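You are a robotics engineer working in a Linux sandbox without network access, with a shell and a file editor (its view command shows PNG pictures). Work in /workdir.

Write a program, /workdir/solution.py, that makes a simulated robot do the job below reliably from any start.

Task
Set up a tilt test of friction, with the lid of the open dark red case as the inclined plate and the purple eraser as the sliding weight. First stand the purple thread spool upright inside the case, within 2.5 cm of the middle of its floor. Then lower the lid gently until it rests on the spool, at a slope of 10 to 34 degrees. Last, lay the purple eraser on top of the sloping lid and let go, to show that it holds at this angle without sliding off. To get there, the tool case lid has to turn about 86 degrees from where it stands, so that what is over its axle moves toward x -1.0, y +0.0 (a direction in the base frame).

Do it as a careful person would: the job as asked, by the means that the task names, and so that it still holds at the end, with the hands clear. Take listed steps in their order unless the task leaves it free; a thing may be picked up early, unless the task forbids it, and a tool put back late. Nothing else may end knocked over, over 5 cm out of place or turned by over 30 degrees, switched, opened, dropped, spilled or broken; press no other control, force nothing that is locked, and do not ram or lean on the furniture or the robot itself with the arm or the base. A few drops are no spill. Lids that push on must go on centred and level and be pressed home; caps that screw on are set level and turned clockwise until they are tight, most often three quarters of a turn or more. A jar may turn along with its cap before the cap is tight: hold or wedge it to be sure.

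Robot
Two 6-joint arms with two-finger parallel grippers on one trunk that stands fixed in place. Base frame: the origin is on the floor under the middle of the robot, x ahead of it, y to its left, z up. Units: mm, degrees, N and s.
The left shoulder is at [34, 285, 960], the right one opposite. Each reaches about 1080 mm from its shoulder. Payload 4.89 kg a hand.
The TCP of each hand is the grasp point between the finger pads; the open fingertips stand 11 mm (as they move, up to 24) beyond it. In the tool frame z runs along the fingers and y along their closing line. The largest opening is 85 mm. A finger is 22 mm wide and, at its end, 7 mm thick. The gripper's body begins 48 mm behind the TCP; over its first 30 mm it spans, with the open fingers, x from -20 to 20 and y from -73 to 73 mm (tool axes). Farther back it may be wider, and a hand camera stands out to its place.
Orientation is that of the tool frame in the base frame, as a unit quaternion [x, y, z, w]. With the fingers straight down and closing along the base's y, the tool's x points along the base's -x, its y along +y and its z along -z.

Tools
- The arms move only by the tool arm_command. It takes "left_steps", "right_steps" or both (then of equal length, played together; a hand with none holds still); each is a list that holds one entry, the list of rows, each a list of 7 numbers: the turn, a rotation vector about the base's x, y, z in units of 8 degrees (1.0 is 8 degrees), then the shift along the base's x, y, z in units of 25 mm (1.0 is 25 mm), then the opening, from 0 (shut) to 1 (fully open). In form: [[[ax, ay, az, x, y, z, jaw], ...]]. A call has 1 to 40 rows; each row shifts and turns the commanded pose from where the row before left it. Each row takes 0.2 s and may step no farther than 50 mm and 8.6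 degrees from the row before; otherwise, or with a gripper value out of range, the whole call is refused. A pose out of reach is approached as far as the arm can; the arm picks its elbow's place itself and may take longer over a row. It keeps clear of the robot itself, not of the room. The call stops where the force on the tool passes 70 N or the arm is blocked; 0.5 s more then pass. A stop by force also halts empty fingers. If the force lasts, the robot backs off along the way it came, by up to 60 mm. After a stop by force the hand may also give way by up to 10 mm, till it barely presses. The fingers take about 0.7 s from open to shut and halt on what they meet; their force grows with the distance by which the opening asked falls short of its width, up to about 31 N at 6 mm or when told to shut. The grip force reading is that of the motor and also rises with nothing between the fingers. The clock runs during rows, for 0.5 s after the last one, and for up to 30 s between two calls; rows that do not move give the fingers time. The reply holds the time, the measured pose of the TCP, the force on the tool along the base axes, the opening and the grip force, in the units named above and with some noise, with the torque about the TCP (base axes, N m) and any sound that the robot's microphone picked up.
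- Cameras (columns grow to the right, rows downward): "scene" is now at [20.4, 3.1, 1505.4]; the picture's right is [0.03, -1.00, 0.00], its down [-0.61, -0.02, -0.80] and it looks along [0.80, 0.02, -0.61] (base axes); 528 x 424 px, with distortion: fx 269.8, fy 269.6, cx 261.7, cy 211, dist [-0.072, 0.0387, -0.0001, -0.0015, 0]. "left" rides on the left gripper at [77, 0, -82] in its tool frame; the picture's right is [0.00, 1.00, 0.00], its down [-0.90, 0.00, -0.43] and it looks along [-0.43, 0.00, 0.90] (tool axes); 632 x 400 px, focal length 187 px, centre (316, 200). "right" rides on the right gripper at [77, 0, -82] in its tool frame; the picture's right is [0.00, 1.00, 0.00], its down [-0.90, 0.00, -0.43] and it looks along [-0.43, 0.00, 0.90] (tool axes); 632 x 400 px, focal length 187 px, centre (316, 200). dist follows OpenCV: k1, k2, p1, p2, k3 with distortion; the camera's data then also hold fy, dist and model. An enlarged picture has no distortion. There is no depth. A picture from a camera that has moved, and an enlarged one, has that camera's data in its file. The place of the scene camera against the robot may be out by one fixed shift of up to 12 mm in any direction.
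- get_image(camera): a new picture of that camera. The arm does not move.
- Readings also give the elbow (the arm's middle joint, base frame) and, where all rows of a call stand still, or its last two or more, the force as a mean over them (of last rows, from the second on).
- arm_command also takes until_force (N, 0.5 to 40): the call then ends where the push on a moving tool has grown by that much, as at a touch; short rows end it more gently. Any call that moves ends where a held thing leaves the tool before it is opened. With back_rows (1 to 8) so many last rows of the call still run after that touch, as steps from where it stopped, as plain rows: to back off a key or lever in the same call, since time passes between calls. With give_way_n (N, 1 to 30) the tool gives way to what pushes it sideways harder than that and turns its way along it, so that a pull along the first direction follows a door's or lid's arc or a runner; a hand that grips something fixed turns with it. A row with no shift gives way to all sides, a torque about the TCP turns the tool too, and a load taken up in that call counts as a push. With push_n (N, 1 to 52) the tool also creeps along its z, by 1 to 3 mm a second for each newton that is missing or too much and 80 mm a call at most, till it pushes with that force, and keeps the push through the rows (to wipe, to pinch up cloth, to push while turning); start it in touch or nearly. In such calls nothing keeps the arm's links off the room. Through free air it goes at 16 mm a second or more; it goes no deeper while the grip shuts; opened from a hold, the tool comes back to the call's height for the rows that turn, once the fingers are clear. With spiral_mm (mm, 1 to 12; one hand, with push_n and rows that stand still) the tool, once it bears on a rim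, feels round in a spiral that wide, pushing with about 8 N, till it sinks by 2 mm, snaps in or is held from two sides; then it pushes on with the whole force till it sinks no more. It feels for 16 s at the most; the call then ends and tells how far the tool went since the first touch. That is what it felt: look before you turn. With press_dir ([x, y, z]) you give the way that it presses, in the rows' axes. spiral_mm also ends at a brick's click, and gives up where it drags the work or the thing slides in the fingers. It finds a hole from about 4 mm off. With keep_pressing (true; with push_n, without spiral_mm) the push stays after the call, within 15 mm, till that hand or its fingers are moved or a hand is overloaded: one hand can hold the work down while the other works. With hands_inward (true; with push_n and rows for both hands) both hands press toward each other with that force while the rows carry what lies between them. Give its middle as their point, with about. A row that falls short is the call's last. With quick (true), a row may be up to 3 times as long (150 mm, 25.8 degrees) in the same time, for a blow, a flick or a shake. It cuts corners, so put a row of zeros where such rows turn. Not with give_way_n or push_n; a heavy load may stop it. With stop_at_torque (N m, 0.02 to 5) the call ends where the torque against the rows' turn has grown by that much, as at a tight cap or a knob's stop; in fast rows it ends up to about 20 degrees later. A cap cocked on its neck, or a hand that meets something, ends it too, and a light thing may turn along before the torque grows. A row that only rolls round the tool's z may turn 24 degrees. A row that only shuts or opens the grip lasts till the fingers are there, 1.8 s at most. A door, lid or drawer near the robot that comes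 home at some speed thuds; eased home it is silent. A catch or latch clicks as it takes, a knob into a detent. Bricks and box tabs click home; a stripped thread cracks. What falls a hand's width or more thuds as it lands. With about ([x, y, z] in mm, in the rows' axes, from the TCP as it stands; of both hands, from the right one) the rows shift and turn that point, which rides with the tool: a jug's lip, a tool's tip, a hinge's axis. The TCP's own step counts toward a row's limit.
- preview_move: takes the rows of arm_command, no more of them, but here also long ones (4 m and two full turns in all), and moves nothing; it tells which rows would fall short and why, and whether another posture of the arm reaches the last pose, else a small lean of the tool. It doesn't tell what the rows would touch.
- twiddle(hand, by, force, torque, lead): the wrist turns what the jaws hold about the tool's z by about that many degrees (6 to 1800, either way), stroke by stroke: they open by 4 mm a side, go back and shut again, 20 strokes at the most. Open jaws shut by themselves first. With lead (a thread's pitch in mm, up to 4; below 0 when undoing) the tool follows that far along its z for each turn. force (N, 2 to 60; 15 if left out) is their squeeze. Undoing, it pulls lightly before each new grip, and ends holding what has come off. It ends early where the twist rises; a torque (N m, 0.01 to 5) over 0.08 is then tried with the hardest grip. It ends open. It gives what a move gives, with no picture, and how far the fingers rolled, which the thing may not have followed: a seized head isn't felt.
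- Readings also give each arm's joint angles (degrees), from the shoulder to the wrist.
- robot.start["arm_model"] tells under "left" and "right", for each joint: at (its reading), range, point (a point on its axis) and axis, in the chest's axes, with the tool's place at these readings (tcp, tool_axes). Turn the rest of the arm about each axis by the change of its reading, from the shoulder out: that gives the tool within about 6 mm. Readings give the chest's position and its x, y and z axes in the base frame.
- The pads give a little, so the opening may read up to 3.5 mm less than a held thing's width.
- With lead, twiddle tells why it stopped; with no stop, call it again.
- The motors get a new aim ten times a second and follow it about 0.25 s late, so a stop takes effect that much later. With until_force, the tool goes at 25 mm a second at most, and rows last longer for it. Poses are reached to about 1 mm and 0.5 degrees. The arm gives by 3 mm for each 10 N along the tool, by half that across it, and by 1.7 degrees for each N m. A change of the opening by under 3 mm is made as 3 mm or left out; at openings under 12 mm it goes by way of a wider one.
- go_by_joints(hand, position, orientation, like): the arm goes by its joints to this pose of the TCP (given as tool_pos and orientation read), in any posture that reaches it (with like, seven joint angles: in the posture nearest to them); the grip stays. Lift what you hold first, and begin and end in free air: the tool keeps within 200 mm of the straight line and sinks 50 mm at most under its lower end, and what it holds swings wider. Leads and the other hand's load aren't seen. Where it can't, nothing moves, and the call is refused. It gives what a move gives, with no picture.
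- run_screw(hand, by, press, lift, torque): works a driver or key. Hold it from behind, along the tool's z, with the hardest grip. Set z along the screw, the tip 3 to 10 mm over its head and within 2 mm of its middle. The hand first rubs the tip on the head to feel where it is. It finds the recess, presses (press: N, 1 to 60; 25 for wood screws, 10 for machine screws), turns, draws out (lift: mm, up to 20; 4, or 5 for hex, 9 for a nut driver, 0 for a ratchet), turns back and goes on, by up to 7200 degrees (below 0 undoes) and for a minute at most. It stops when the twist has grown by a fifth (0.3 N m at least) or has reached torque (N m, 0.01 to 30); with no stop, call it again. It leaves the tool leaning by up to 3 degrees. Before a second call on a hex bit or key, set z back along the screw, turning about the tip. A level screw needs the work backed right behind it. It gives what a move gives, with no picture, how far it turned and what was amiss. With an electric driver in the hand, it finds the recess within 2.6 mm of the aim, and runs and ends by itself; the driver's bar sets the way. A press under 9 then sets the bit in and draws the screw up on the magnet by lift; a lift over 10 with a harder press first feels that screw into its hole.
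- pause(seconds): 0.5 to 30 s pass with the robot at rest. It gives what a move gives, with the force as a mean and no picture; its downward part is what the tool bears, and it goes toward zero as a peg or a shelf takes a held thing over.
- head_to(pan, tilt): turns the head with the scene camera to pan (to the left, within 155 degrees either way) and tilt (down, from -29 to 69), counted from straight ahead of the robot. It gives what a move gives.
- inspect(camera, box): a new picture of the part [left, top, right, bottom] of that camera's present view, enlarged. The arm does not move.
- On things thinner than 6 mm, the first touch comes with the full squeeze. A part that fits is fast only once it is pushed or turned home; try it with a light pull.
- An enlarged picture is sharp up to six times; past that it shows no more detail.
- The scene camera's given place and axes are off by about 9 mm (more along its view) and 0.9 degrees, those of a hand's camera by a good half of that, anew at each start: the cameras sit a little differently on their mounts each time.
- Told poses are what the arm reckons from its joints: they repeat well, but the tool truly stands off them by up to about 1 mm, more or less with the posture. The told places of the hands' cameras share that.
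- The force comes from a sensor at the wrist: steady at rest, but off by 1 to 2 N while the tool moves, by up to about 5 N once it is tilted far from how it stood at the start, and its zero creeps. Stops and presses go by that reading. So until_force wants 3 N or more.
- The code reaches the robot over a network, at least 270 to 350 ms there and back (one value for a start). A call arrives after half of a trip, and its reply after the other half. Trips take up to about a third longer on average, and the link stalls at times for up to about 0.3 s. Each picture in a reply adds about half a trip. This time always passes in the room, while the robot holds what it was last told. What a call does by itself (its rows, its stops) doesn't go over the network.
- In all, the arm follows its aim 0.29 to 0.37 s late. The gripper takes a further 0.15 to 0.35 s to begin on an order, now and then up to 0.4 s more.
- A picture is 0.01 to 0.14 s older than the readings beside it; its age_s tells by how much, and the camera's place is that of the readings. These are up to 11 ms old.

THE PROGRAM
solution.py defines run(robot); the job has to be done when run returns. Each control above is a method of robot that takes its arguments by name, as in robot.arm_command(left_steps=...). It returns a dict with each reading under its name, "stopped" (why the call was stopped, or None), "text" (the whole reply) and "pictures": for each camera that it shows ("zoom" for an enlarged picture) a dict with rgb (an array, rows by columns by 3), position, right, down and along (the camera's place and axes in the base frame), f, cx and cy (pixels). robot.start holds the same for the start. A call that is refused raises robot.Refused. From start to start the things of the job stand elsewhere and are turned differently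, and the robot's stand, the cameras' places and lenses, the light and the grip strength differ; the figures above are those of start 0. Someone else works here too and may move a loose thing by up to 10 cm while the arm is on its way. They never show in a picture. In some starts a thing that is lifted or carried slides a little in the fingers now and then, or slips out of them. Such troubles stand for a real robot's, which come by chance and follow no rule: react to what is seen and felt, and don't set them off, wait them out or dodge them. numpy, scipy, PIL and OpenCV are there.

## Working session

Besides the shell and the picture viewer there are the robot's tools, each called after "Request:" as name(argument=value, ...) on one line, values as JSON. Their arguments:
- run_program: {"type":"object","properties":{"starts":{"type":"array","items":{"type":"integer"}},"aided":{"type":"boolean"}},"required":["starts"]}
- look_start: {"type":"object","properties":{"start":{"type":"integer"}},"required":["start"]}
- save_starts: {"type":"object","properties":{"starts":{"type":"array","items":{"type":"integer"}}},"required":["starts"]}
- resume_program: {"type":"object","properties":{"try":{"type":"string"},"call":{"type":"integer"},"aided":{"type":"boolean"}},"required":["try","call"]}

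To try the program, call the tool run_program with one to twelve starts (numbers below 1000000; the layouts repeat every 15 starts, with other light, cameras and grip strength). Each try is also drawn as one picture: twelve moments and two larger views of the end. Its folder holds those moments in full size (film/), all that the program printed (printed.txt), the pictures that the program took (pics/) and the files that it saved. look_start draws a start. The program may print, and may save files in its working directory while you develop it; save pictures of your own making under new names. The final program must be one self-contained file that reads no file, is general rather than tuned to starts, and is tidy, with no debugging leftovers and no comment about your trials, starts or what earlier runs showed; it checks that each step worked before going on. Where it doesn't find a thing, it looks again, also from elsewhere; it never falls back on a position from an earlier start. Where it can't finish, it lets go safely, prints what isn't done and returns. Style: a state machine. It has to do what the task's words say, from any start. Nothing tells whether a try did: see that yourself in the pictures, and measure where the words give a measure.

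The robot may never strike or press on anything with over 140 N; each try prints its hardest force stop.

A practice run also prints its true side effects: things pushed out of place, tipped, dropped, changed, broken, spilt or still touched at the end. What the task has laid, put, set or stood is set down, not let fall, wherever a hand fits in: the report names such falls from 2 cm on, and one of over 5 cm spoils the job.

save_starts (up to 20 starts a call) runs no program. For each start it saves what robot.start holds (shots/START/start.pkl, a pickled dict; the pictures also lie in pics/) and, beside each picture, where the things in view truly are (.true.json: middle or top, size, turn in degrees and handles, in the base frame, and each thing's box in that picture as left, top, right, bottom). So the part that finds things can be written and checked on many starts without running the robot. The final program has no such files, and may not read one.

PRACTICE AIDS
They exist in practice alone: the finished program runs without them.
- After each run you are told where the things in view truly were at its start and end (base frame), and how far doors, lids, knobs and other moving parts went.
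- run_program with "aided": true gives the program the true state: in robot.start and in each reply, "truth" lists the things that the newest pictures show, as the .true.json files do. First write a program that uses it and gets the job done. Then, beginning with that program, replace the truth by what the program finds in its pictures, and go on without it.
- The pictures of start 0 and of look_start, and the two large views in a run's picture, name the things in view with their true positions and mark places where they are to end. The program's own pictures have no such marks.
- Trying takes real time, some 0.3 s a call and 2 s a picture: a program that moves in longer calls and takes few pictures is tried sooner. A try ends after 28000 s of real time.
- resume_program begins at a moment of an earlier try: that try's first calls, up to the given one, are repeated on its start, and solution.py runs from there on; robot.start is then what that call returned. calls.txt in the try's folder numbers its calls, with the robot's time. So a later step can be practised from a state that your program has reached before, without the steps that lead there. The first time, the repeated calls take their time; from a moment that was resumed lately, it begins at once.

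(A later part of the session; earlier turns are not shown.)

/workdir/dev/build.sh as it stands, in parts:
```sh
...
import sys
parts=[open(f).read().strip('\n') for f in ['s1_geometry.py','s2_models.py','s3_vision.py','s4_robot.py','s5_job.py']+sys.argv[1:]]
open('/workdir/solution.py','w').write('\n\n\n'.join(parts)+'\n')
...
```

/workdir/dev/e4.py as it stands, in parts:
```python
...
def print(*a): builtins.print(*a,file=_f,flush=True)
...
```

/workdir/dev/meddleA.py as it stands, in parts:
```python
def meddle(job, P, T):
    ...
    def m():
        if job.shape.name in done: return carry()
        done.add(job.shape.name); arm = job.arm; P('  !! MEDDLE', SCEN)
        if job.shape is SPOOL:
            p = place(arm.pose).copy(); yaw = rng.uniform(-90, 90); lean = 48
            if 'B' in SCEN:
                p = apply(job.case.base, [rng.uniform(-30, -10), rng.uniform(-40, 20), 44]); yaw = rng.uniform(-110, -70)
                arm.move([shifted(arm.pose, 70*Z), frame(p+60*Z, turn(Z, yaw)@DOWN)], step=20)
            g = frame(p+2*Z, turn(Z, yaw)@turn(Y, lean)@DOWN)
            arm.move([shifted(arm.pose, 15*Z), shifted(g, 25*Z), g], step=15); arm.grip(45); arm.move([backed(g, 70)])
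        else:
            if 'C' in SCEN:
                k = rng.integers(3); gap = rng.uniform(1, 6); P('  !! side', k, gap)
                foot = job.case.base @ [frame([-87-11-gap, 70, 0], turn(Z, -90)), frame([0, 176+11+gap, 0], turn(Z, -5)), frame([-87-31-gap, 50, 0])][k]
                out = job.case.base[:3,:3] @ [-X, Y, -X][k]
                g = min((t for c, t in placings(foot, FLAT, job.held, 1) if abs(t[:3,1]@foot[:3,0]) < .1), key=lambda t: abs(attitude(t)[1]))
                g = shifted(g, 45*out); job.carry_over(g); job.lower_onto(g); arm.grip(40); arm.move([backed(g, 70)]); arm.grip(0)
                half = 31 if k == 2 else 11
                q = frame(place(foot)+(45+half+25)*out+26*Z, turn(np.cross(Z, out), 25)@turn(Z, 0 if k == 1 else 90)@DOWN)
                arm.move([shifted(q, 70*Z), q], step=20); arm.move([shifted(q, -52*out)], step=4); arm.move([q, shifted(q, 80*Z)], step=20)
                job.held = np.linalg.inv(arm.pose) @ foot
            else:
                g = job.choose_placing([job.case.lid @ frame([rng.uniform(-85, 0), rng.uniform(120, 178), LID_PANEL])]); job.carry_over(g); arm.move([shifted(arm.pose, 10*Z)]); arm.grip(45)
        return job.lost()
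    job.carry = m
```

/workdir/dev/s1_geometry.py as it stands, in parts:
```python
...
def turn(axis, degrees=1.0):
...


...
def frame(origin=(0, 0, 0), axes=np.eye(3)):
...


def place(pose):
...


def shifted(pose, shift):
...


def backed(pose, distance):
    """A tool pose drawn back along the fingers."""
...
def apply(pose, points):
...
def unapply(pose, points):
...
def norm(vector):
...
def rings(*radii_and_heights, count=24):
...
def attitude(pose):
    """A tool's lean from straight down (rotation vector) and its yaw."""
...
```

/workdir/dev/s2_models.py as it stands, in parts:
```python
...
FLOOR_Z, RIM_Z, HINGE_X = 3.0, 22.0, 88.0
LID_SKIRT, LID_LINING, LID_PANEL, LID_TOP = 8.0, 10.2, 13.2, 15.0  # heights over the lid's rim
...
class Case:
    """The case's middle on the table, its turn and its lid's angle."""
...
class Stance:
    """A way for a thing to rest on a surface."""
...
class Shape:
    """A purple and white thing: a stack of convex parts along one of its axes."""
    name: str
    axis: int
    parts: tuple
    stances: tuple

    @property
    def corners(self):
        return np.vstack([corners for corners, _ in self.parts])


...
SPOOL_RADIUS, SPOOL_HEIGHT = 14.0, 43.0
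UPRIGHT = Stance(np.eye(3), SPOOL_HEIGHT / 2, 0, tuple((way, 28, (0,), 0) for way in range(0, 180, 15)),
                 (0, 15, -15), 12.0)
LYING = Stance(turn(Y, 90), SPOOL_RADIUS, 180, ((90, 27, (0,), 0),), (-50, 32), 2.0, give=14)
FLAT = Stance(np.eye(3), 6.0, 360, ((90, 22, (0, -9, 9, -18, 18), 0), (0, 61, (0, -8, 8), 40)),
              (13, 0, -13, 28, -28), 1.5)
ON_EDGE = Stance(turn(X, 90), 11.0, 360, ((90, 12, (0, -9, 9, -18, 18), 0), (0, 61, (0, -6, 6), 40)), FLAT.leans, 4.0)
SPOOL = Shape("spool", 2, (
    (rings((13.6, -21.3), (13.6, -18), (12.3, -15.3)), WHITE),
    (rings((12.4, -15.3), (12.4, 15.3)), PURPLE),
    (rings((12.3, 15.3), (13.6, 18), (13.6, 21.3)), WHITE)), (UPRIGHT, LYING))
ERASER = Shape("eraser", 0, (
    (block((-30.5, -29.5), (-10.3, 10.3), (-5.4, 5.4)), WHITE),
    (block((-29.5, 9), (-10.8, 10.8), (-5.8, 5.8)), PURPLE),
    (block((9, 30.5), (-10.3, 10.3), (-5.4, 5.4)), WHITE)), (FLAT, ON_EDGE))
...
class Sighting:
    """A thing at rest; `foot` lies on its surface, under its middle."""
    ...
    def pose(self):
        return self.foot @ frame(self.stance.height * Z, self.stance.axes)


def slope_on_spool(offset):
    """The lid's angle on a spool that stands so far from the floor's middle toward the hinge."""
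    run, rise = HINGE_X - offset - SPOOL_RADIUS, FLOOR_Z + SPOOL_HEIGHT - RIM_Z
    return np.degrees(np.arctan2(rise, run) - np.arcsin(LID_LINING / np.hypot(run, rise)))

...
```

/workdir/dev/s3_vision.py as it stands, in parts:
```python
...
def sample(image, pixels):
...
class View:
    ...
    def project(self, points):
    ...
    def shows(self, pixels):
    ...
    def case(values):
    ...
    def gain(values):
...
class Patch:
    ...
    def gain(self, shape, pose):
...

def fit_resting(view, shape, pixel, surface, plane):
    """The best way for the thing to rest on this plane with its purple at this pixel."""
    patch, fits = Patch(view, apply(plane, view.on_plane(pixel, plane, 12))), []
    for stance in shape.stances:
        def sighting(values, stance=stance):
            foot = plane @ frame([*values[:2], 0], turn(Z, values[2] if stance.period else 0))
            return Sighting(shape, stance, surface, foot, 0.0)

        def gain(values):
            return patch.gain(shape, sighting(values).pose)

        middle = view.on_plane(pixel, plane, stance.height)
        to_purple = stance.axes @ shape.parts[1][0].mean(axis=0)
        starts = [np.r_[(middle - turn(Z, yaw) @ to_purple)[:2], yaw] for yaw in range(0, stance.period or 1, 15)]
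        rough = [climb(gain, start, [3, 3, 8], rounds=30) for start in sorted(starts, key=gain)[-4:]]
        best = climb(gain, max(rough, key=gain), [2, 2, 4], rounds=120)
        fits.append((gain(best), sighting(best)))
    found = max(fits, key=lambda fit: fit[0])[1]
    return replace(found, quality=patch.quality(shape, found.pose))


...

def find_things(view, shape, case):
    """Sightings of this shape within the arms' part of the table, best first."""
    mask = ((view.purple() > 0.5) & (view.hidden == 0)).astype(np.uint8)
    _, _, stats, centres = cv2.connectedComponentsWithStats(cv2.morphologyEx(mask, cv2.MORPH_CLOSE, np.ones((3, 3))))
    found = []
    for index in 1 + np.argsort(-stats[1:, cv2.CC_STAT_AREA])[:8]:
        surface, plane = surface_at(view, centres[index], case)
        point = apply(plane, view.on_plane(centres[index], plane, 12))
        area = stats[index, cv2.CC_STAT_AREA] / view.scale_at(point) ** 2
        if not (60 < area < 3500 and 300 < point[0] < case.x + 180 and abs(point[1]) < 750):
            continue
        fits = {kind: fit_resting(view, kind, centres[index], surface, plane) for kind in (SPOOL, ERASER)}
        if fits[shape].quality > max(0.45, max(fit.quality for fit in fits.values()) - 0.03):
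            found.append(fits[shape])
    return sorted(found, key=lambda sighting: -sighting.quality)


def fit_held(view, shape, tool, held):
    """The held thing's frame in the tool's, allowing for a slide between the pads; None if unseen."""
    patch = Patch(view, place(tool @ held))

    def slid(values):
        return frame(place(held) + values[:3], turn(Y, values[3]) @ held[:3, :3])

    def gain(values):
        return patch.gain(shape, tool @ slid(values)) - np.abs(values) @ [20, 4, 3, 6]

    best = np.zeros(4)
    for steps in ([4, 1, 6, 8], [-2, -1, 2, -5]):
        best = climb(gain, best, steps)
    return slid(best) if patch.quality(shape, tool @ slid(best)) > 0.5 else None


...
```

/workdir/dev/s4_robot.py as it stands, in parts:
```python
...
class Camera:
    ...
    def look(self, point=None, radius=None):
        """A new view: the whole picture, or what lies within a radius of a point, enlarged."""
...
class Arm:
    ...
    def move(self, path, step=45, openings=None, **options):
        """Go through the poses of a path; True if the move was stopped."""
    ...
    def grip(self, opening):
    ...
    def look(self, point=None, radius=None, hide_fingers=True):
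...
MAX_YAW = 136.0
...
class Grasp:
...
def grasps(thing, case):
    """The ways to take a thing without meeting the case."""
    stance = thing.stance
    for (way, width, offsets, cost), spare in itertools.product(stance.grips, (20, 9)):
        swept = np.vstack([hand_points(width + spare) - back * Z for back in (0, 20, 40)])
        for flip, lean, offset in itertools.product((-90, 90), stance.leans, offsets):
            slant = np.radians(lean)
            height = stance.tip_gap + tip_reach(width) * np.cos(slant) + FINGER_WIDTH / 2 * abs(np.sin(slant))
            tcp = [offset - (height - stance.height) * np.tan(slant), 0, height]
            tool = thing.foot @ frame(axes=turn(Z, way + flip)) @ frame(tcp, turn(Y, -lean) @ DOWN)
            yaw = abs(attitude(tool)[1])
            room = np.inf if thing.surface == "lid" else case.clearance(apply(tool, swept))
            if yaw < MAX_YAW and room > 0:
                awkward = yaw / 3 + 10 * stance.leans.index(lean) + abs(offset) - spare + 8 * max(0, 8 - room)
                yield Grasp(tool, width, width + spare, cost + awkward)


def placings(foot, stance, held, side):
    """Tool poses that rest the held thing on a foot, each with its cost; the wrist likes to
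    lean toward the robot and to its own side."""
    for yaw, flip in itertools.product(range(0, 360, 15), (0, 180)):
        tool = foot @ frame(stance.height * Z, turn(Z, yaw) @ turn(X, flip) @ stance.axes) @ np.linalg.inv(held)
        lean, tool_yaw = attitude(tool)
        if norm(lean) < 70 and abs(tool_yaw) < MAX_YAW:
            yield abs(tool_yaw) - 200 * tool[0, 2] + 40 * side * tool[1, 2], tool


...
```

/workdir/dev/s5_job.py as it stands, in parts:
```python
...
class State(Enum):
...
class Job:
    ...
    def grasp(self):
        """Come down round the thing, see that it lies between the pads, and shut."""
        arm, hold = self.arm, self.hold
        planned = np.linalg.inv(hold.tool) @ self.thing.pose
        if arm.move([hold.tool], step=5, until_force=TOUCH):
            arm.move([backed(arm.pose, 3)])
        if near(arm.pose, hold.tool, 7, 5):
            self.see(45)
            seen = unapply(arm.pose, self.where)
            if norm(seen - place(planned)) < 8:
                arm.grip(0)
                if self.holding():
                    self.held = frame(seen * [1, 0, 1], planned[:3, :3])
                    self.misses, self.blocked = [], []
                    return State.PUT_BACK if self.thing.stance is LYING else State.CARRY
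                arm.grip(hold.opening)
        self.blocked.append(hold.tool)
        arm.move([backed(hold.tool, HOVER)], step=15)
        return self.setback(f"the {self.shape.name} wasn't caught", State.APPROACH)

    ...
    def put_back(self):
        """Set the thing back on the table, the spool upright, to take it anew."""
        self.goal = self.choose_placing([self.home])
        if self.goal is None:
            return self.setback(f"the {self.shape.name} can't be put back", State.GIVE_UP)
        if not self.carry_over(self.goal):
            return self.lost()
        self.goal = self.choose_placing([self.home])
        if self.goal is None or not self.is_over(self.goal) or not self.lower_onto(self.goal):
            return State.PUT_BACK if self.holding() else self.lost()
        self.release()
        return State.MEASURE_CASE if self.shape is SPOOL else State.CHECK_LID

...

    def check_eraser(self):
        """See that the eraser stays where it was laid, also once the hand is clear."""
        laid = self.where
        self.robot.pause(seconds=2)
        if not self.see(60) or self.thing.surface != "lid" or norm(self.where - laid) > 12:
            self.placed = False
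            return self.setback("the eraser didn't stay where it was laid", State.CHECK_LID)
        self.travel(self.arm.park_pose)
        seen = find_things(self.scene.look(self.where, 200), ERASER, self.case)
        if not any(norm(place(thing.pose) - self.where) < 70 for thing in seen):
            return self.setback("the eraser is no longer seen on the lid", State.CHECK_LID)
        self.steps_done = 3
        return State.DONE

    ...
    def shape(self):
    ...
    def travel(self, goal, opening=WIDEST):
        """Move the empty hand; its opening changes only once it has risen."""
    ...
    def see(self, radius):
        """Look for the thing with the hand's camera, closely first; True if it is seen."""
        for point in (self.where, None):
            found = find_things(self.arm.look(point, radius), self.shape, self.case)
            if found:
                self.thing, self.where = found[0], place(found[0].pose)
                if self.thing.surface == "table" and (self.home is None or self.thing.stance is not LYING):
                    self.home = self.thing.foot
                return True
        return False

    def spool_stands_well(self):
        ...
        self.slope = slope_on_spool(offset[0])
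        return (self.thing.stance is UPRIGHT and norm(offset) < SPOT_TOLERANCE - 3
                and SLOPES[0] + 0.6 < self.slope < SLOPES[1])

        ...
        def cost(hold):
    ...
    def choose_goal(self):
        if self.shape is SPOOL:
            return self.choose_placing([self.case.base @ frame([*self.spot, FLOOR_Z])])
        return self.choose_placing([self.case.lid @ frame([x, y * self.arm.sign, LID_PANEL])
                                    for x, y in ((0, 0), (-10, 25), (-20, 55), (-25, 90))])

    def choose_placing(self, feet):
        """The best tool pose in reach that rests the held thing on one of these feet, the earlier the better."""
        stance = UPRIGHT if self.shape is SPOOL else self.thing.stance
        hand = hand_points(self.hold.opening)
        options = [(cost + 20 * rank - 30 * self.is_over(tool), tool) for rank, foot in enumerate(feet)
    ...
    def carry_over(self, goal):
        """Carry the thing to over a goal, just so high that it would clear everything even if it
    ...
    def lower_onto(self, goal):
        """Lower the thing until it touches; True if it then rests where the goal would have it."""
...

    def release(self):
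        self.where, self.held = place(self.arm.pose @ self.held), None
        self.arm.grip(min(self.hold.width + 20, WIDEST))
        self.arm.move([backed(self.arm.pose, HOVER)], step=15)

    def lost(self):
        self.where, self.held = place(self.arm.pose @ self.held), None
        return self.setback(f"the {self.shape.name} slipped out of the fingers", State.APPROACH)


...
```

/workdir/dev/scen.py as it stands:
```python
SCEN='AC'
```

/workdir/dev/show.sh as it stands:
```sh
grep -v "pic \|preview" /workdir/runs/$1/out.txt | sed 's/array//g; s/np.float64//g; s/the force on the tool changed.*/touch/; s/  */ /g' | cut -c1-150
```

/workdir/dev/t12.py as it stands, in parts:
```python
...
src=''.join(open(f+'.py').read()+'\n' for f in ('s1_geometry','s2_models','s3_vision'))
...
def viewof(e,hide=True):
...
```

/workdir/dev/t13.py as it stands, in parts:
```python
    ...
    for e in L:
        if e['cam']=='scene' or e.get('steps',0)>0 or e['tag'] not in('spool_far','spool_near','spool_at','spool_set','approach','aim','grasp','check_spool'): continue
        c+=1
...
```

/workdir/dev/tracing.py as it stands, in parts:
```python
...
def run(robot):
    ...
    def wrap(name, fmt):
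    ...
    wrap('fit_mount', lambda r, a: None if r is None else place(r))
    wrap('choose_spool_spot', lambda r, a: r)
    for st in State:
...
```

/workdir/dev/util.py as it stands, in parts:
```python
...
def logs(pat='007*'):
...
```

View /tmp/a.png

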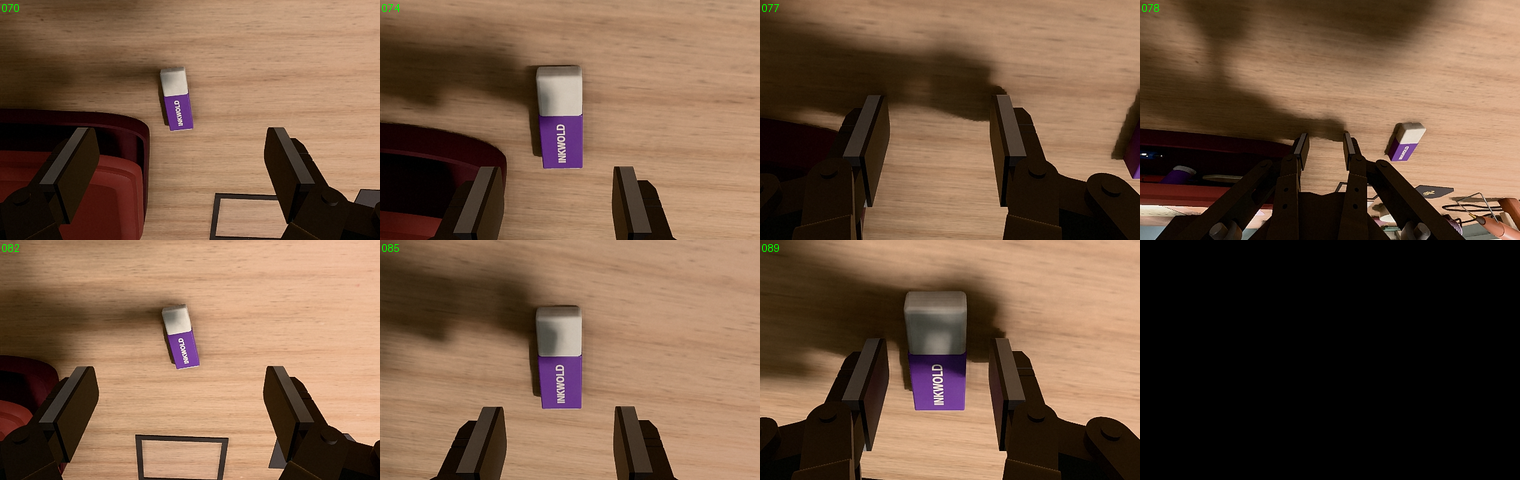

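```bash
cd /workdir/dev; python - <<'F'
def sub(f, a, b):
    s=open(f).read(); assert s.count(a)==1,(f,a,s.count(a)); open(f,'w').write(s.replace(a,b))
sub('s2_models.py','''LYING = Stance(turn(Y, 90), SPOOL_RADIUS, 180, ((90, 27, (0,), 0),), (-50, 32), 2.0, give=14)
''','''FALLEN = Stance(turn(Y, 90), SPOOL_RADIUS, 180, ((90, 27, (0,), 0),), (20, 0), 2.0, give=14)
LYING = replace(FALLEN, leans=(-50, 32, 20, 0))  # fallen, and it is known which end is the top
''')
sub('s2_models.py','WHITE)), (UPRIGHT, LYING))','WHITE)), (UPRIGHT, FALLEN))')
sub('s2_models.py','''        return self.foot @ frame(self.stance.height * Z, self.stance.axes)

''','''        return self.foot @ frame(self.stance.height * Z, self.stance.axes)

    @property
    def fallen(self):
        return self.stance in (FALLEN, LYING)

''')
sub('s3_vision.py','''def fit_held(''','''def tell_ends(view, spool, earlier):
    """Tell a fallen spool's bored top from its plain bottom: by the end in view, else by an earlier sighting."""
    eye = unapply(spool.pose, place(view.pose))
    end = np.sign(eye[2]) * SPOOL_HEIGHT / 2
    middle, face = (view.project(apply(spool.pose, rings(*[(radius, end) for radius in radii])))
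                    for radii in ((1, 2, 3, 4), (7, 8)))
    if abs(eye[2]) - abs(end) > 0.3 * norm(eye) and view.shows(face).all():
        contrast = np.percentile(sample(view.light, face), 20) - np.percentile(sample(view.light, middle), 10)
        agreement = np.sign(end * (contrast - 0.22))
    else:
        agreement = earlier.pose[:3, 2] @ spool.pose[:3, 2] if earlier and earlier.stance is LYING else 0
    if abs(agreement) < 0.8:
        return spool
    return replace(spool, stance=LYING, foot=spool.foot @ frame(axes=turn(Z, 0 if agreement > 0 else 180)))


def fit_held(''')
sub('s4_robot.py','''    """The ways to take a thing without meeting the case."""''','''    """The ways to take a thing without meeting the case. A fallen spool can be stood up only by
    a hand that leans far toward its top; a steeper grip serves to turn it round first."""''')
sub('s4_robot.py','''            if yaw < MAX_YAW and room > 0:
                awkward = yaw / 3 + 10 * stance.leans.index(lean) + abs(offset) - spare + 8 * max(0, 8 - room)
                yield Grasp(tool, width, width + spare, cost + awkward)''','''            steep = abs(lean) < 30
            if yaw < MAX_YAW and room > 0 and (steep or tool[:3, 2] @ thing.pose[:3, 2] < 0):
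                awkward = yaw / 3 + 10 * stance.leans.index(lean) + abs(offset) - spare + 8 * max(0, 8 - room)
                yield Grasp(tool, width, width + spare, cost + awkward + 70 * (steep and thing.fallen))''')
sub('s4_robot.py','''    """Tool poses that rest the held thing on a foot, each with its cost; the wrist likes to
    lean toward the robot and to its own side."""
    for yaw, flip in itertools.product(range(0, 360, 15), (0, 180)):
        tool = foot @ frame(stance.height * Z, turn(Z, yaw) @ turn(X, flip) @ stance.axes) @ np.linalg.inv(held)
        lean, tool_yaw = attitude(tool)
        if norm(lean) < 70 and abs(tool_yaw) < MAX_YAW:
            yield abs(tool_yaw) - 200 * tool[0, 2] + 40 * side * tool[1, 2], tool''','''    """Tool poses that rest the held thing on a foot, each with its cost. The wrist likes to lean
    toward the robot and to its own side, so that is also the best way for a lying spool's top."""
    liked = np.array([-200, 40 * side, 0])
    for yaw in range(0, 360, 15):
        rest = foot @ frame(stance.height * Z, turn(Z, yaw) @ stance.axes)
        tool = rest @ np.linalg.inv(held)
        lean, tool_yaw = attitude(tool)
        if norm(lean) < 66 and abs(tool_yaw) < MAX_YAW:
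            yield abs(tool_yaw) - liked @ (rest[:3, 2] if stance is LYING else -tool[:3, 2]), tool''')
J='s5_job.py'
sub(J,'State.PUT_BACK if self.thing.stance is LYING else State.CARRY','State.PUT_BACK if self.thing.fallen else State.CARRY')
sub(J,'''"""Set the thing back on the table, the spool upright, to take it anew."""
        self.goal = self.choose_placing([self.home])''','''"""Set the thing back on the table, the spool upright if the grip allows, to take it anew."""
        self.goal = self.choose_return()''')
sub(J,'''        self.goal = self.choose_placing([self.home])
        if self.goal is None or not''','''        self.goal = self.choose_return()
        if self.goal is None or not''')
sub(J,'''        laid = self.where
        self.robot.pause(seconds=2)
        if not self.see(60) or self.thing.surface != "lid" or norm(self.where - laid) > 12:
''','''        on_lid = self.see(60) and self.thing.surface == "lid"
        laid = self.where
        self.robot.pause(seconds=2)
        if not (on_lid and self.see(60) and norm(self.where - laid) < 4):
''')
sub(J,'''            found = find_things(self.arm.look(point, radius), self.shape, self.case)
            if found:
                self.thing, self.where = found[0], place(found[0].pose)
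                if self.thing.surface == "table" and (self.home is None or self.thing.stance is not LYING):
                    self.home = self.thing.foot
                return True
''','''            view = self.arm.look(point, radius)
            for thing in find_things(view, self.shape, self.case)[:1]:
                self.thing = tell_ends(view, thing, self.thing) if thing.fallen else thing
                self.where = place(thing.pose)
                if thing.surface == "table" and (self.home is None or not thing.fallen):
                    self.home = thing.foot
                return True
''')
sub(J,'''            return self.choose_placing([self.case.base @ frame([*self.spot, FLOOR_Z])])
        return self.choose_placing([self.case.lid @ frame([x, y * self.arm.sign, LID_PANEL])
                                    for x, y in ((0, 0), (-10, 25), (-20, 55), (-25, 90))])

    def choose_placing(self, feet):
        """The best tool pose in reach that rests the held thing on one of these feet, the earlier the better."""
        stance = UPRIGHT if self.shape is SPOOL else self.thing.stance
''','''            return self.choose_placing(UPRIGHT, [self.case.base @ frame([*self.spot, FLOOR_Z])])
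        return self.choose_placing(self.thing.stance, [self.case.lid @ frame([x, y * self.arm.sign, LID_PANEL])
                                                       for x, y in ((0, 0), (-10, 25), (-20, 55), (-25, 90))])

    def choose_return(self):
        stances = (UPRIGHT, LYING) if self.shape is SPOOL else (self.thing.stance,)
        tools = (self.choose_placing(stance, [self.home]) for stance in stances)
        return next((tool for tool in tools if tool is not None), None)

    def choose_placing(self, stance, feet):
        """The best tool pose in reach that rests the held thing on one of these feet, the earlier the better."""
''')
sub(J,'''    def release(self):
        self.where, self.held = place(self.arm.pose @ self.held), None
''','''    def release(self):
        self.where, self.held, self.thing = place(self.arm.pose @ self.held), None, None
''')
sub(J,'''    def lost(self):
        self.where, self.held = place(self.arm.pose @ self.held), None
''','''    def lost(self):
        self.where, self.held, self.thing = place(self.arm.pose @ self.held), None, None
''')
sub('meddleA.py','job.choose_placing([job','job.choose_placing(FLAT, [job')
sub('tracing.py',"    wrap('choose_spool_spot'","    wrap('tell_ends', lambda r, a: (r.stance is LYING, r.pose[:3, 2]))\n    wrap('choose_spool_spot'")
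F
bash build.sh tracing.py meddleA.py scen.py
```

```text
1261 /workdir/solution.py
```

Request:
run_program(starts=[30,32,33,37], aided=true)

```text
start 30: the program ran to its end; ended at 271 s after 145 calls; force stops 0; side effects: none; picture: runs/014_start30/film.png
truly, at the start (base frame, mm): thread spool middle [650.0, -307.0, 781.0], turned -127.0 degrees; tool case top [828.0, -51.0, 763.0], turned -90.0 degrees; tool case lid middle [954.0, -51.0, 864.0], turned to 108.0 degrees (shut 0.0, open 108.0); eraser middle [642.0, 216.0, 766.0], turned 123.0 degrees; pen middle [785.0, -132.0, 768.0], turned -92.0 degrees
truly, at the end (base frame, mm): thread spool middle [838.0, -64.0, 784.0], turned -134.0 degrees; tool case top [828.0, -51.0, 763.0], turned -90.0 degrees; tool case lid middle [830.0, -51.0, 811.0], turned to 11.8 degrees (shut 0.0, open 108.0); eraser middle [833.0, -50.0, 819.0], turned -180.0 degrees
truly, parts that move: tool case lid turns from 0 (shut) to 108 (open) degrees: 108 at the start, 11.7 to 108 on the way, 11.8 at the end; album cover turns from 0 (shut) to 255 (open) degrees: 24.8 at the start, 24.8 to 24.8 on the way, 24.8 at the end; striped album page turns from 0 (shut) to 255 (open) degrees: 9.2 at the start, 9.2 to 9.2 on the way, 9.2 at the end; flowered album page turns from 0 (shut) to 255 (open) degrees: 9.6 at the start, 9.6 to 9.6 on the way, 9.6 at the end; dotted album page turns from 0 (shut) to 255 (open) degrees: 2.8 at the start, 2.8 to 2.8 on the way, 2.8 at the end; desk lamp head turns from 0 (shut) to 50 (open) degrees: 0 at the start, 0 to 0 on the way, 0 at the end; punch lever turns from 0 (shut) to 32 (open) degrees: -0 at the start, -0 to -0 on the way, -0 at the end
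Done: the eraser holds on the lid at 12 degrees.

start 32: the program ran to its end; ended at 244 s after 134 calls; force stops 0; side effects: none; picture: runs/014_start32/film.png
truly, at the start (base frame, mm): thread spool middle [646.0, -266.0, 781.0], turned 34.0 degrees; tool case top [778.0, -1.0, 763.0], turned -90.0 degrees; tool case lid middle [904.0, -1.0, 864.0], turned to 108.0 degrees (shut 0.0, open 108.0); eraser middle [731.0, 287.0, 766.0], turned -11.0 degrees
truly, at the end (base frame, mm): thread spool middle [788.0, -14.0, 784.0], turned 19.0 degrees; tool case top [778.0, -1.0, 763.0], turned -90.0 degrees; tool case lid middle [780.0, -1.0, 811.0], turned to 11.9 degrees (shut 0.0, open 108.0); eraser middle [784.0, 0.0, 819.0], turned 0.0 degrees
truly, parts that move: tool case lid turns from 0 (shut) to 108 (open) degrees: 108 at the start, 11.9 to 108 on the way, 11.9 at the end; glue gun switch turns from -12 (shut) to 12 (open) degrees: -12 at the start, -12 to -12 on the way, -12 at the end; glue gun trigger turns from 0 (shut) to 20 (open) degrees: -0 at the start, -0 to -0 on the way, -0 at the end; album cover turns from 0 (shut) to 255 (open) degrees: 24.8 at the start, 24.8 to 24.8 on the way, 24.8 at the end; striped album page turns from 0 (shut) to 255 (open) degrees: 9.2 at the start, 9.2 to 9.2 on the way, 9.2 at the end; flowered album page turns from 0 (shut) to 255 (open) degrees: 9.6 at the start, 9.6 to 9.6 on the way, 9.6 at the end; dotted album page turns from 0 (shut) to 255 (open) degrees: 2.8 at the start, 2.8 to 2.8 on the way, 2.8 at the end; desk lamp head turns from 0 (shut) to 50 (open) degrees: 0 at the start, 0 to 0 on the way, 0 at the end
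Done: the eraser holds on the lid at 12 degrees.

start 33: the program ran to its end; ended at 257 s after 133 calls; force stops 0; side effects: none; picture: runs/014_start33/film.png
truly, at the start (base frame, mm): thread spool middle [603.0, -320.0, 781.0], turned -98.0 degrees; tool case top [778.0, -51.0, 763.0], turned -90.0 degrees; tool case lid middle [904.0, -51.0, 864.0], turned to 108.0 degrees (shut 0.0, open 108.0); eraser middle [585.0, 208.0, 766.0], turned -63.0 degrees; window frame middle [854.0, 255.0, 761.0], turned -93.0 degrees; bone folder middle [808.0, 26.0, 766.0], turned -92.0 degrees
truly, at the end (base frame, mm): thread spool middle [787.0, -65.0, 784.0], turned -97.0 degrees; tool case top [778.0, -51.0, 763.0], turned -90.0 degrees; tool case lid middle [780.0, -51.0, 810.0], turned to 11.6 degrees (shut 0.0, open 108.0); eraser middle [783.0, -49.0, 818.0], turned 0.0 degrees; powdered tag middle [838.0, 415.0, 761.0], turned -4.0 degrees; glue gun switch middle [855.0, 580.0, 857.0], turned to -12.0 degrees (shut -12.0, open 12.0); window frame middle [854.0, 255.0, 761.0], turned -93.0 degrees
truly, parts that move: tool case lid turns from 0 (shut) to 108 (open) degrees: 108 at the start, 11.6 to 108 on the way, 11.6 at the end; glue gun switch turns from -12 (shut) to 12 (open) degrees: -12 at the start, -12 to -12 on the way, -12 at the end; album cover turns from 0 (shut) to 255 (open) degrees: 24.8 at the start, 24.8 to 24.8 on the way, 24.8 at the end; striped album page turns from 0 (shut) to 255 (open) degrees: 9.2 at the start, 9.2 to 9.2 on the way, 9.2 at the end; flowered album page turns from 0 (shut) to 255 (open) degrees: 9.6 at the start, 9.6 to 9.6 on the way, 9.6 at the end; dotted album page turns from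 0 (shut) to 255 (open) degrees: 2.8 at the start, 2.8 to 2.8 on the way, 2.8 at the end; desk lamp head turns from 0 (shut) to 50 (open) degrees: 0 at the start, 0 to 0 on the way, 0 at the end
Done: the eraser holds on the lid at 12 degrees.

start 37: the program ran to its end; ended at 248 s after 134 calls; force stops 0; side effects: none; picture: runs/014_start37/film.png
truly, at the start (base frame, mm): thread spool middle [671.0, -242.0, 781.0], turned 49.0 degrees; tool case top [728.0, -1.0, 763.0], turned -90.0 degrees; tool case lid middle [854.0, -1.0, 864.0], turned to 108.0 degrees (shut 0.0, open 108.0); eraser middle [570.0, 300.0, 766.0], turned 106.0 degrees; bone folder middle [758.0, 76.0, 766.0], turned -92.0 degrees; tool case middle [730.0, 0.0, 773.0], turned -90.0 degrees
truly, at the end (base frame, mm): thread spool middle [739.0, -12.0, 785.0], turned 44.0 degrees; tool case top [728.0, -1.0, 763.0], turned -90.0 degrees; tool case lid middle [731.0, -1.0, 811.0], turned to 12.1 degrees (shut 0.0, open 108.0); eraser middle [705.0, 219.0, 771.0], turned 158.0 degrees; large tulle bow middle [894.0, -425.0, 956.0], its own corners [[885.0, -483.0, 947.0], [893.0, -413.0, 978.0], [890.0, -396.0, 924.0], [900.0, -372.0, 932.0]], 33% lying open; window frame middle [804.0, 305.0, 761.0], turned -93.0 degrees; small tulle bow middle [883.0, -515.0, 969.0], its own corners [[877.0, -491.0, 995.0], [878.0, -511.0, 999.0], [874.0, -536.0, 995.0], [879.0, -480.0, 987.0]], 23% lying open
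truly, parts that move: tool case lid turns from 0 (shut) to 108 (open) degrees: 108 at the start, 12 to 108 on the way, 12.1 at the end; glue gun switch turns from -12 (shut) to 12 (open) degrees: -12 at the start, -12 to -12 on the way, -12 at the end; glue gun trigger turns from 0 (shut) to 20 (open) degrees: -0 at the start, -0 to -0 on the way, -0 at the end; album cover turns from 0 (shut) to 255 (open) degrees: 24.8 at the start, 24.8 to 24.8 on the way, 24.8 at the end; striped album page turns from 0 (shut) to 255 (open) degrees: 9.2 at the start, 9.2 to 9.2 on the way, 9.2 at the end; flowered album page turns from 0 (shut) to 255 (open) degrees: 9.6 at the start, 9.6 to 9.6 on the way, 9.6 at the end; dotted album page turns from 0 (shut) to 255 (open) degrees: 2.8 at the start, 2.8 to 2.8 on the way, 2.8 at the end; large tulle bow knot turns from 0 (shut) to 188 (open) degrees: 0 at the start, 0 to 0 on the way, 0 at the end
Not done: lay the eraser on the lid.
```

```bash
cd /workdir; grep -c 'PUT_BACK' runs/014_*/out.txt; grep '!!' runs/014_*/out.txt | uniq -c | cut -c1-120; bash dev/show.sh 014_start37 > /tmp/o; n=$(grep -n 'side' /tmp/o | cut -d: -f1); sed -n "$n,+70p" /tmp/o
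```

```text
runs/014_start30/out.txt:1
runs/014_start32/out.txt:1
runs/014_start33/out.txt:1
runs/014_start37/out.txt:3
      1 runs/014_start30/out.txt:  !! MEDDLE AC
      1 runs/014_start30/out.txt:  !! the spool slipped out of the fingers
      1 runs/014_start30/out.txt:  !! MEDDLE AC
      1 runs/014_start30/out.txt:  !! side 1 4.2080621781617875
      1 runs/014_start30/out.txt:  !! the eraser slipped out of the fingers
      1 runs/014_start32/out.txt:  !! MEDDLE AC
      1 runs/014_start32/out.txt:  !! the spool slipped out of the fingers
      1 runs/014_start32/out.txt:  !! MEDDLE AC
      1 runs/014_start32/out.txt:  !! side 2 2.7884232246858756
      1 runs/014_start32/out.txt:  !! the eraser slipped out of the fingers
      1 runs/014_start33/out.txt:  !! MEDDLE AC
      1 runs/014_start33/out.txt:  !! the spool slipped out of the fingers
      1 runs/014_start33/out.txt:  !! MEDDLE AC
      1 runs/014_start33/out.txt:  !! side 0 1.627874220355615
      1 runs/014_start33/out.txt:  !! the eraser slipped out of the fingers
      1 runs/014_start37/out.txt:  !! MEDDLE AC
      2 runs/014_start37/out.txt:  !! the spool slipped out of the fingers
      1 runs/014_start37/out.txt:  !! MEDDLE AC
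      1 runs/014_start37/out.txt:  !! side 1 3.4343561307551083
      1 runs/014_start37/out.txt:  !! the eraser slipped out of the fingers
      1 runs/014_start37/out.txt:  !! the place for the eraser is out of reach
      1 runs/014_start37/out.txt:  !! the eraser can't be put back
 !! side 1 3.4343561307551083
 left 14 t 199.3 [724.0, 236.5, 812.3] F [-0.6, 0.1, -0.7] w 0.0 stopped in row 14 (left hand): the held thing left the tool; the commanded pose is no
 left 3 t 200.9 [724.8, 236.6, 799.5] F [-0.5, 0.4, 0.1] w 0.0 
 left 15 t 202.7 [725.0, 236.4, 797.0] F [0.1, 0.3, 0.7] w 0.0 stopped in row 5 (left hand): touch
 left 2 t 204.7 [725.0, 236.4, 797.0] F [0.0, 0.3, 0.4] w 40.1 
 left 2 t 206.1 [708.9, 238.6, 857.9] F [-0.3, 0.1, -0.2] w 40.1 
 left 2 t 208.1 [709.0, 238.4, 858.6] F [-0.3, 0.4, -0.5] w 0.0 
 left 9 t 210.9 [729.9, 273.4, 792.7] F [-1.2, 1.3, 12.6] w 0.0 
 left 14 t 214.7 [729.7, 221.7, 792.8] F [1.3, 6.0, 20.0] w 0.0 
 left 8 t 217.3 [726.7, 270.8, 858.6] F [0.0, 0.6, 0.4] w 0.0 
 !! the eraser slipped out of the fingers
APPROACH
 left 7 t 219.7 [674.1, 191.0, 877.6] F [0.5, 0.3, 0.1] w 85.2 
 find_things ([(([703.1, 219.1, 772.9]), 'table', 1, 159, 0.87)], ([704.0, 220.0, 771.0], 158.0, 90, None))
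AIM
 left 20 t 225.6 [710.7, 235.2, 845.0] F [-0.1, 0.6, 0.3] w 81.1 
 find_things ([(([704.2, 218.2, 767.9]), 'table', 0, 158, 0.9)], ([704.0, 220.0, 771.0], 158.0, 90, None))
GRASP
 left 13 t 230.1 [704.9, 222.3, 783.9] F [0.3, 0.2, 0.2] w 81.1 
 find_things ([(([706.9, 223.5, 772.9]), 'table', 1, 158, 0.87)], ([704.0, 220.0, 771.0], 158.0, 90, None))
 left 2 t 233.4 [705.0, 222.4, 784.2] F [0.2, 0.1, 0.5] w 61.9 
CARRY
 !! the place for the eraser is out of reach
PUT_BACK
 !! the eraser can't be put back
GIVE_UP
 left 3 t 234.9 [706.3, 221.7, 803.3] F [0.4, 0.4, -0.3] w 61.9 
 fit_held (([ 0.7, 1.1, 14.7]), (-14.6), ([706.4, 218.9, 788.8]), ([705.0, 219.0, 790.0], 158.0, 90, None))
 left 16 t 238.8 [706.5, 221.9, 784.0] F [0.7, 0.4, 1.0] w 61.9 stopped in row 13 (left hand): touch
 left 2 t 240.8 [706.4, 221.9, 784.0] F [0.2, 0.4, 0.1] w 80.9 
 left 4 t 242.6 [711.3, 234.4, 842.4] F [0.1, 0.5, -0.2] w 80.9 
 left 20 t 247.6 [527.3, 339.9, 1108.2] F [0.0, 0.1, 0.5] w 84.7 
```

```bash
cd /workdir/dev; cat > t14.py <<'F'
from t12 import *
G=[]
exec(src.replace("    found = max(fits, key=lambda fit: fit[0])[1]\n","    found = max(fits, key=lambda fit: fit[0])[1]; G.append((shape.name,place(found.pose),[f[0] for f in fits]))\n"))
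LL=logs('01[124]*'); R={}
for n,L in LL.items():
    for e in L:
        if e['cam']=='scene' or e['tag'] not in('approach','aim','grasp','check_spool','check_eraser'): continue
        sh=SPOOL if e['steps']<2 else ERASER; G.clear()
        v=viewof(e); F=find_things(v,sh,Case(*e['case']))
        if not F: continue
        g=[x[2] for x in G if x[0]==sh.name and norm(x[1]-place(F[0].pose))<1e-6][0]
        t=e['truth']['thread spool' if sh is SPOOL else 'eraser']['tilt']
        R.setdefault((sh.name,round(t/90)%2),[]).append((round(g[1]/g[0],2),e['tag'][:3]))
for k,a in R.items():
    a=sorted(a); print(k,len(a),a[:14] if k[1] else a[-22:])
F
time python t14.py
```

```text
('spool', 0) 69 [(-0.52, 'app'), (-0.41, 'gra'), (-0.4, 'gra'), (-0.38, 'gra'), (-0.38, 'gra'), (-0.33, 'gra'), (-0.32, 'gra'), (-0.31, 'aim'), (-0.29, 'gra'), (-0.28, 'gra'), (-0.28, 'gra'), (-0.27, 'gra'), (-0.24, 'gra'), (-0.23, 'gra'), (-0.22, 'gra'), (-0.21, 'gra'), (-0.21, 'gra'), (-0.2, 'gra'), (-0.19, 'gra'), (-0.19, 'gra'), (-0.17, 'gra'), (-0.14, 'gra')]
('spool', 1) 216 [(-630.21, 'aim'), (-170.82, 'aim'), (-85.61, 'aim'), (-80.25, 'aim'), (-55.05, 'aim'), (-53.68, 'aim'), (-45.15, 'app'), (-35.82, 'app'), (-35.79, 'app'), (-33.01, 'app'), (-28.63, 'app'), (-28.43, 'app'), (-28.05, 'app'), (-27.27, 'app')]
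('eraser', 0) 67 [(0.76, 'gra'), (0.78, 'app'), (0.78, 'app'), (0.8, 'app'), (0.81, 'app'), (0.81, 'app'), (0.81, 'app'), (0.81, 'che'), (0.82, 'che'), (0.86, 'app'), (0.86, 'app'), (0.87, 'app'), (0.88, 'app'), (0.9, 'app'), (0.92, 'aim'), (0.92, 'che'), (0.93, 'aim'), (0.93, 'aim'), (1.04, 'gra'), (1.07, 'gra'), (1.08, 'gra'), (1.13, 'gra')]
('eraser', 1) 3 [(1.0, 'aim'), (1.02, 'gra'), (2.42, 'app')]
real	0m58.364s
user	0m57.776s
sys	0m0.841s
```

```bash
cd /workdir/dev; cat > ed.py <<'F'
def sub(f, a, b):
    s=open(f).read(); assert s.count(a)==1,(f,a,s.count(a)); open(f,'w').write(s.replace(a,b))
M,V,R,J='s2_models.py','s3_vision.py','s4_robot.py','s5_job.py'
F
python - <<'F'
from ed import *
sub(M,'''FALLEN = Stance(turn(Y, 90), SPOOL_RADIUS, 180, ((90, 27, (0,), 0),), (20, 0), 2.0, give=14)
LYING = replace(FALLEN, leans=(-50, 32, 20, 0))  # fallen, and it is known which end is the top
''','''LYING = Stance(turn(Y, 90), SPOOL_RADIUS, 180, ((90, 27, (0,), 0),), (-50, 32, 20, 0), 2.0, give=14)
LYING_EITHER_WAY = replace(LYING, leans=(20, 0))  # as long as it isn't known which end is the top
''')
sub(M,'''ON_EDGE = Stance(turn(X, 90), 11.0, 360, ((90, 12, (0, -9, 9, -18, 18), 0), (0, 61, (0, -6, 6), 40)), FLAT.leans, 4.0)''',
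'''ON_EDGE = Stance(turn(X, 90), 11.0, 360, ((90, 12, (0, -9, 9, -18, 18), 0), (0, 61, (0,), 10)),
                 (-50, 36, 0, 13, -13), 3.0)''')
sub(M,'(UPRIGHT, FALLEN))','(UPRIGHT, LYING_EITHER_WAY))')
sub(M,'''    stances: tuple

''','''    stances: tuple  # the proper one, and the one after a fall

''')
sub(M,'return self.stance in (FALLEN, LYING)','return self.stance is not self.shape.stances[0]')
sub(V,'''def fit_resting(view, shape, pixel, surface, plane):
    """The best way for the thing to rest on this plane with its purple at this pixel."""''','''def fit_resting(view, shape, pixel, surface, plane, fallen):
    """The best way for the thing to rest on this plane with its purple at this pixel.
    Where the view leaves it open, it is taken to be fallen or not as told."""''')
sub(V,'''        fits.append((gain(best), sighting(best)))''','''        fits.append((gain(best) * (1.25 if sighting(best).fallen == fallen else 1), sighting(best)))''')
sub(V,'def find_things(view, shape, case):','def find_things(view, shape, case, fallen=False):')
sub(V,'centres[index], surface, plane) for kind','centres[index], surface, plane, fallen) for kind')
sub(R,'''A fallen spool can be stood up only by
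    a hand''','''A fallen one can be set right only by
    a hand''')
sub(R,'tool[:3, 2] @ thing.pose[:3, 2] < 0)','tool[:3, 2] @ thing.pose[:3, 2] < -0.1)')
sub(R,'''so that is also the best way for a lying spool's top."""''','''so that is also the best way for a fallen thing's top."""''')
sub(R,'''            yield abs(tool_yaw) - liked @ (rest[:3, 2] if stance is LYING else -tool[:3, 2]), tool''','''            yield abs(tool_yaw) + liked @ (tool[:3, 2] - rest[:3, 2]), tool''')
sub(J,'''"""Set the thing back on the table, the spool upright if the grip allows, to take it anew."""''','''"""Set the thing back on the table, the right way up if the grip allows, to take it anew."""''')
sub(J,'''        arm, hold = self.arm, self.hold
        planned = np.linalg.inv(hold.tool) @ self.thing.pose
''','''        arm, hold, fallen = self.arm, self.hold, self.thing.fallen
        planned = np.linalg.inv(hold.tool) @ self.thing.pose
''')
sub(J,'''            if norm(seen - place(planned)) < 8:''','''            if norm(seen - place(planned)) < 8 and self.thing.fallen == fallen:''')
sub(J,'State.PUT_BACK if self.thing.fallen else','State.PUT_BACK if fallen else')
sub(J,'''            for thing in find_things(view, self.shape, self.case)[:1]:
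                self.thing = tell_ends(view, thing, self.thing) if thing.fallen else thing
''','''            for thing in find_things(view, self.shape, self.case, bool(self.thing and self.thing.fallen))[:1]:
                self.thing = tell_ends(view, thing, self.thing) if thing.stance is LYING_EITHER_WAY else thing
''')
sub(J,'''        return self.choose_placing(self.thing.stance, [self.case.lid @ frame([x, y * self.arm.sign, LID_PANEL])
                                                       for x, y in ((0, 0), (-10, 25), (-20, 55), (-25, 90))])''','''        return self.choose_placing(FLAT, [self.case.lid @ frame([x, y * self.arm.sign, LID_PANEL])
                                          for x, y in ((0, 0), (-10, 25), (-20, 55), (-25, 90))])''')
sub(J,'''        stances = (UPRIGHT, LYING) if self.shape is SPOOL else (self.thing.stance,)
        tools = (self.choose_placing(stance, [self.home]) for stance in stances)
''','''        tools = (self.choose_placing(stance, [self.home]) for stance in self.shape.stances)
''')
sub(J,'''on_lid = self.see(60) and self.thing.surface == "lid"
''','''on_lid = self.see(60) and self.thing.surface == "lid" and not self.thing.fallen
''')
sub(J,'return (self.thing.stance is UPRIGHT and norm','return (not self.thing.fallen and norm')
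# staged scenario E: eraser stood on its edge
sub('meddleA.py',"""            else:
                g = job.choose_placing(""","""            elif 'E' in SCEN:
                g = job.choose_placing(FLAT, [frame([job.case.x-150, 300, job.case.z], turn(Z, 0))]); g = frame(place(g), turn(Z, rng.uniform(-90, 90)) @ g[:3,:3])
                job.carry_over(g); job.lower_onto(g); e = arm.pose @ job.held; arm.grip(81); arm.move([backed(g, 70)])
                foot = frame([*place(e)[:2], job.case.z], turn(Z, np.degrees(np.arctan2(e[1,0], e[0,0]))))
                s = Sighting(ERASER, replace(FLAT, grips=((0, 61, (0,), 0),), leans=(36,)), 'table', foot, 1)
                h = min(grasps(s, job.case), key=lambda h: h.cost); job.travel(backed(h.tool, 50), 81); arm.move([h.tool], step=5); arm.grip(0)
                held = np.linalg.inv(h.tool) @ s.pose; c = place(s.pose)
                g = frame(c+5*Z, turn(h.tool[:3,1], 90)) @ frame(-c) @ h.tool
                arm.move([shifted(h.tool, 20*Z), shifted(g, 20*Z), shifted(g, 2*Z)], step=8); arm.grip(81); job.held = held; r = job.lost(); arm.move([backed(g, 60)]); return r
            else:
                g = job.choose_placing(""")
F
echo "SCEN='BE'" > scen.py; bash build.sh tracing.py meddleA.py scen.py
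```

```text
1271 /workdir/solution.py
```

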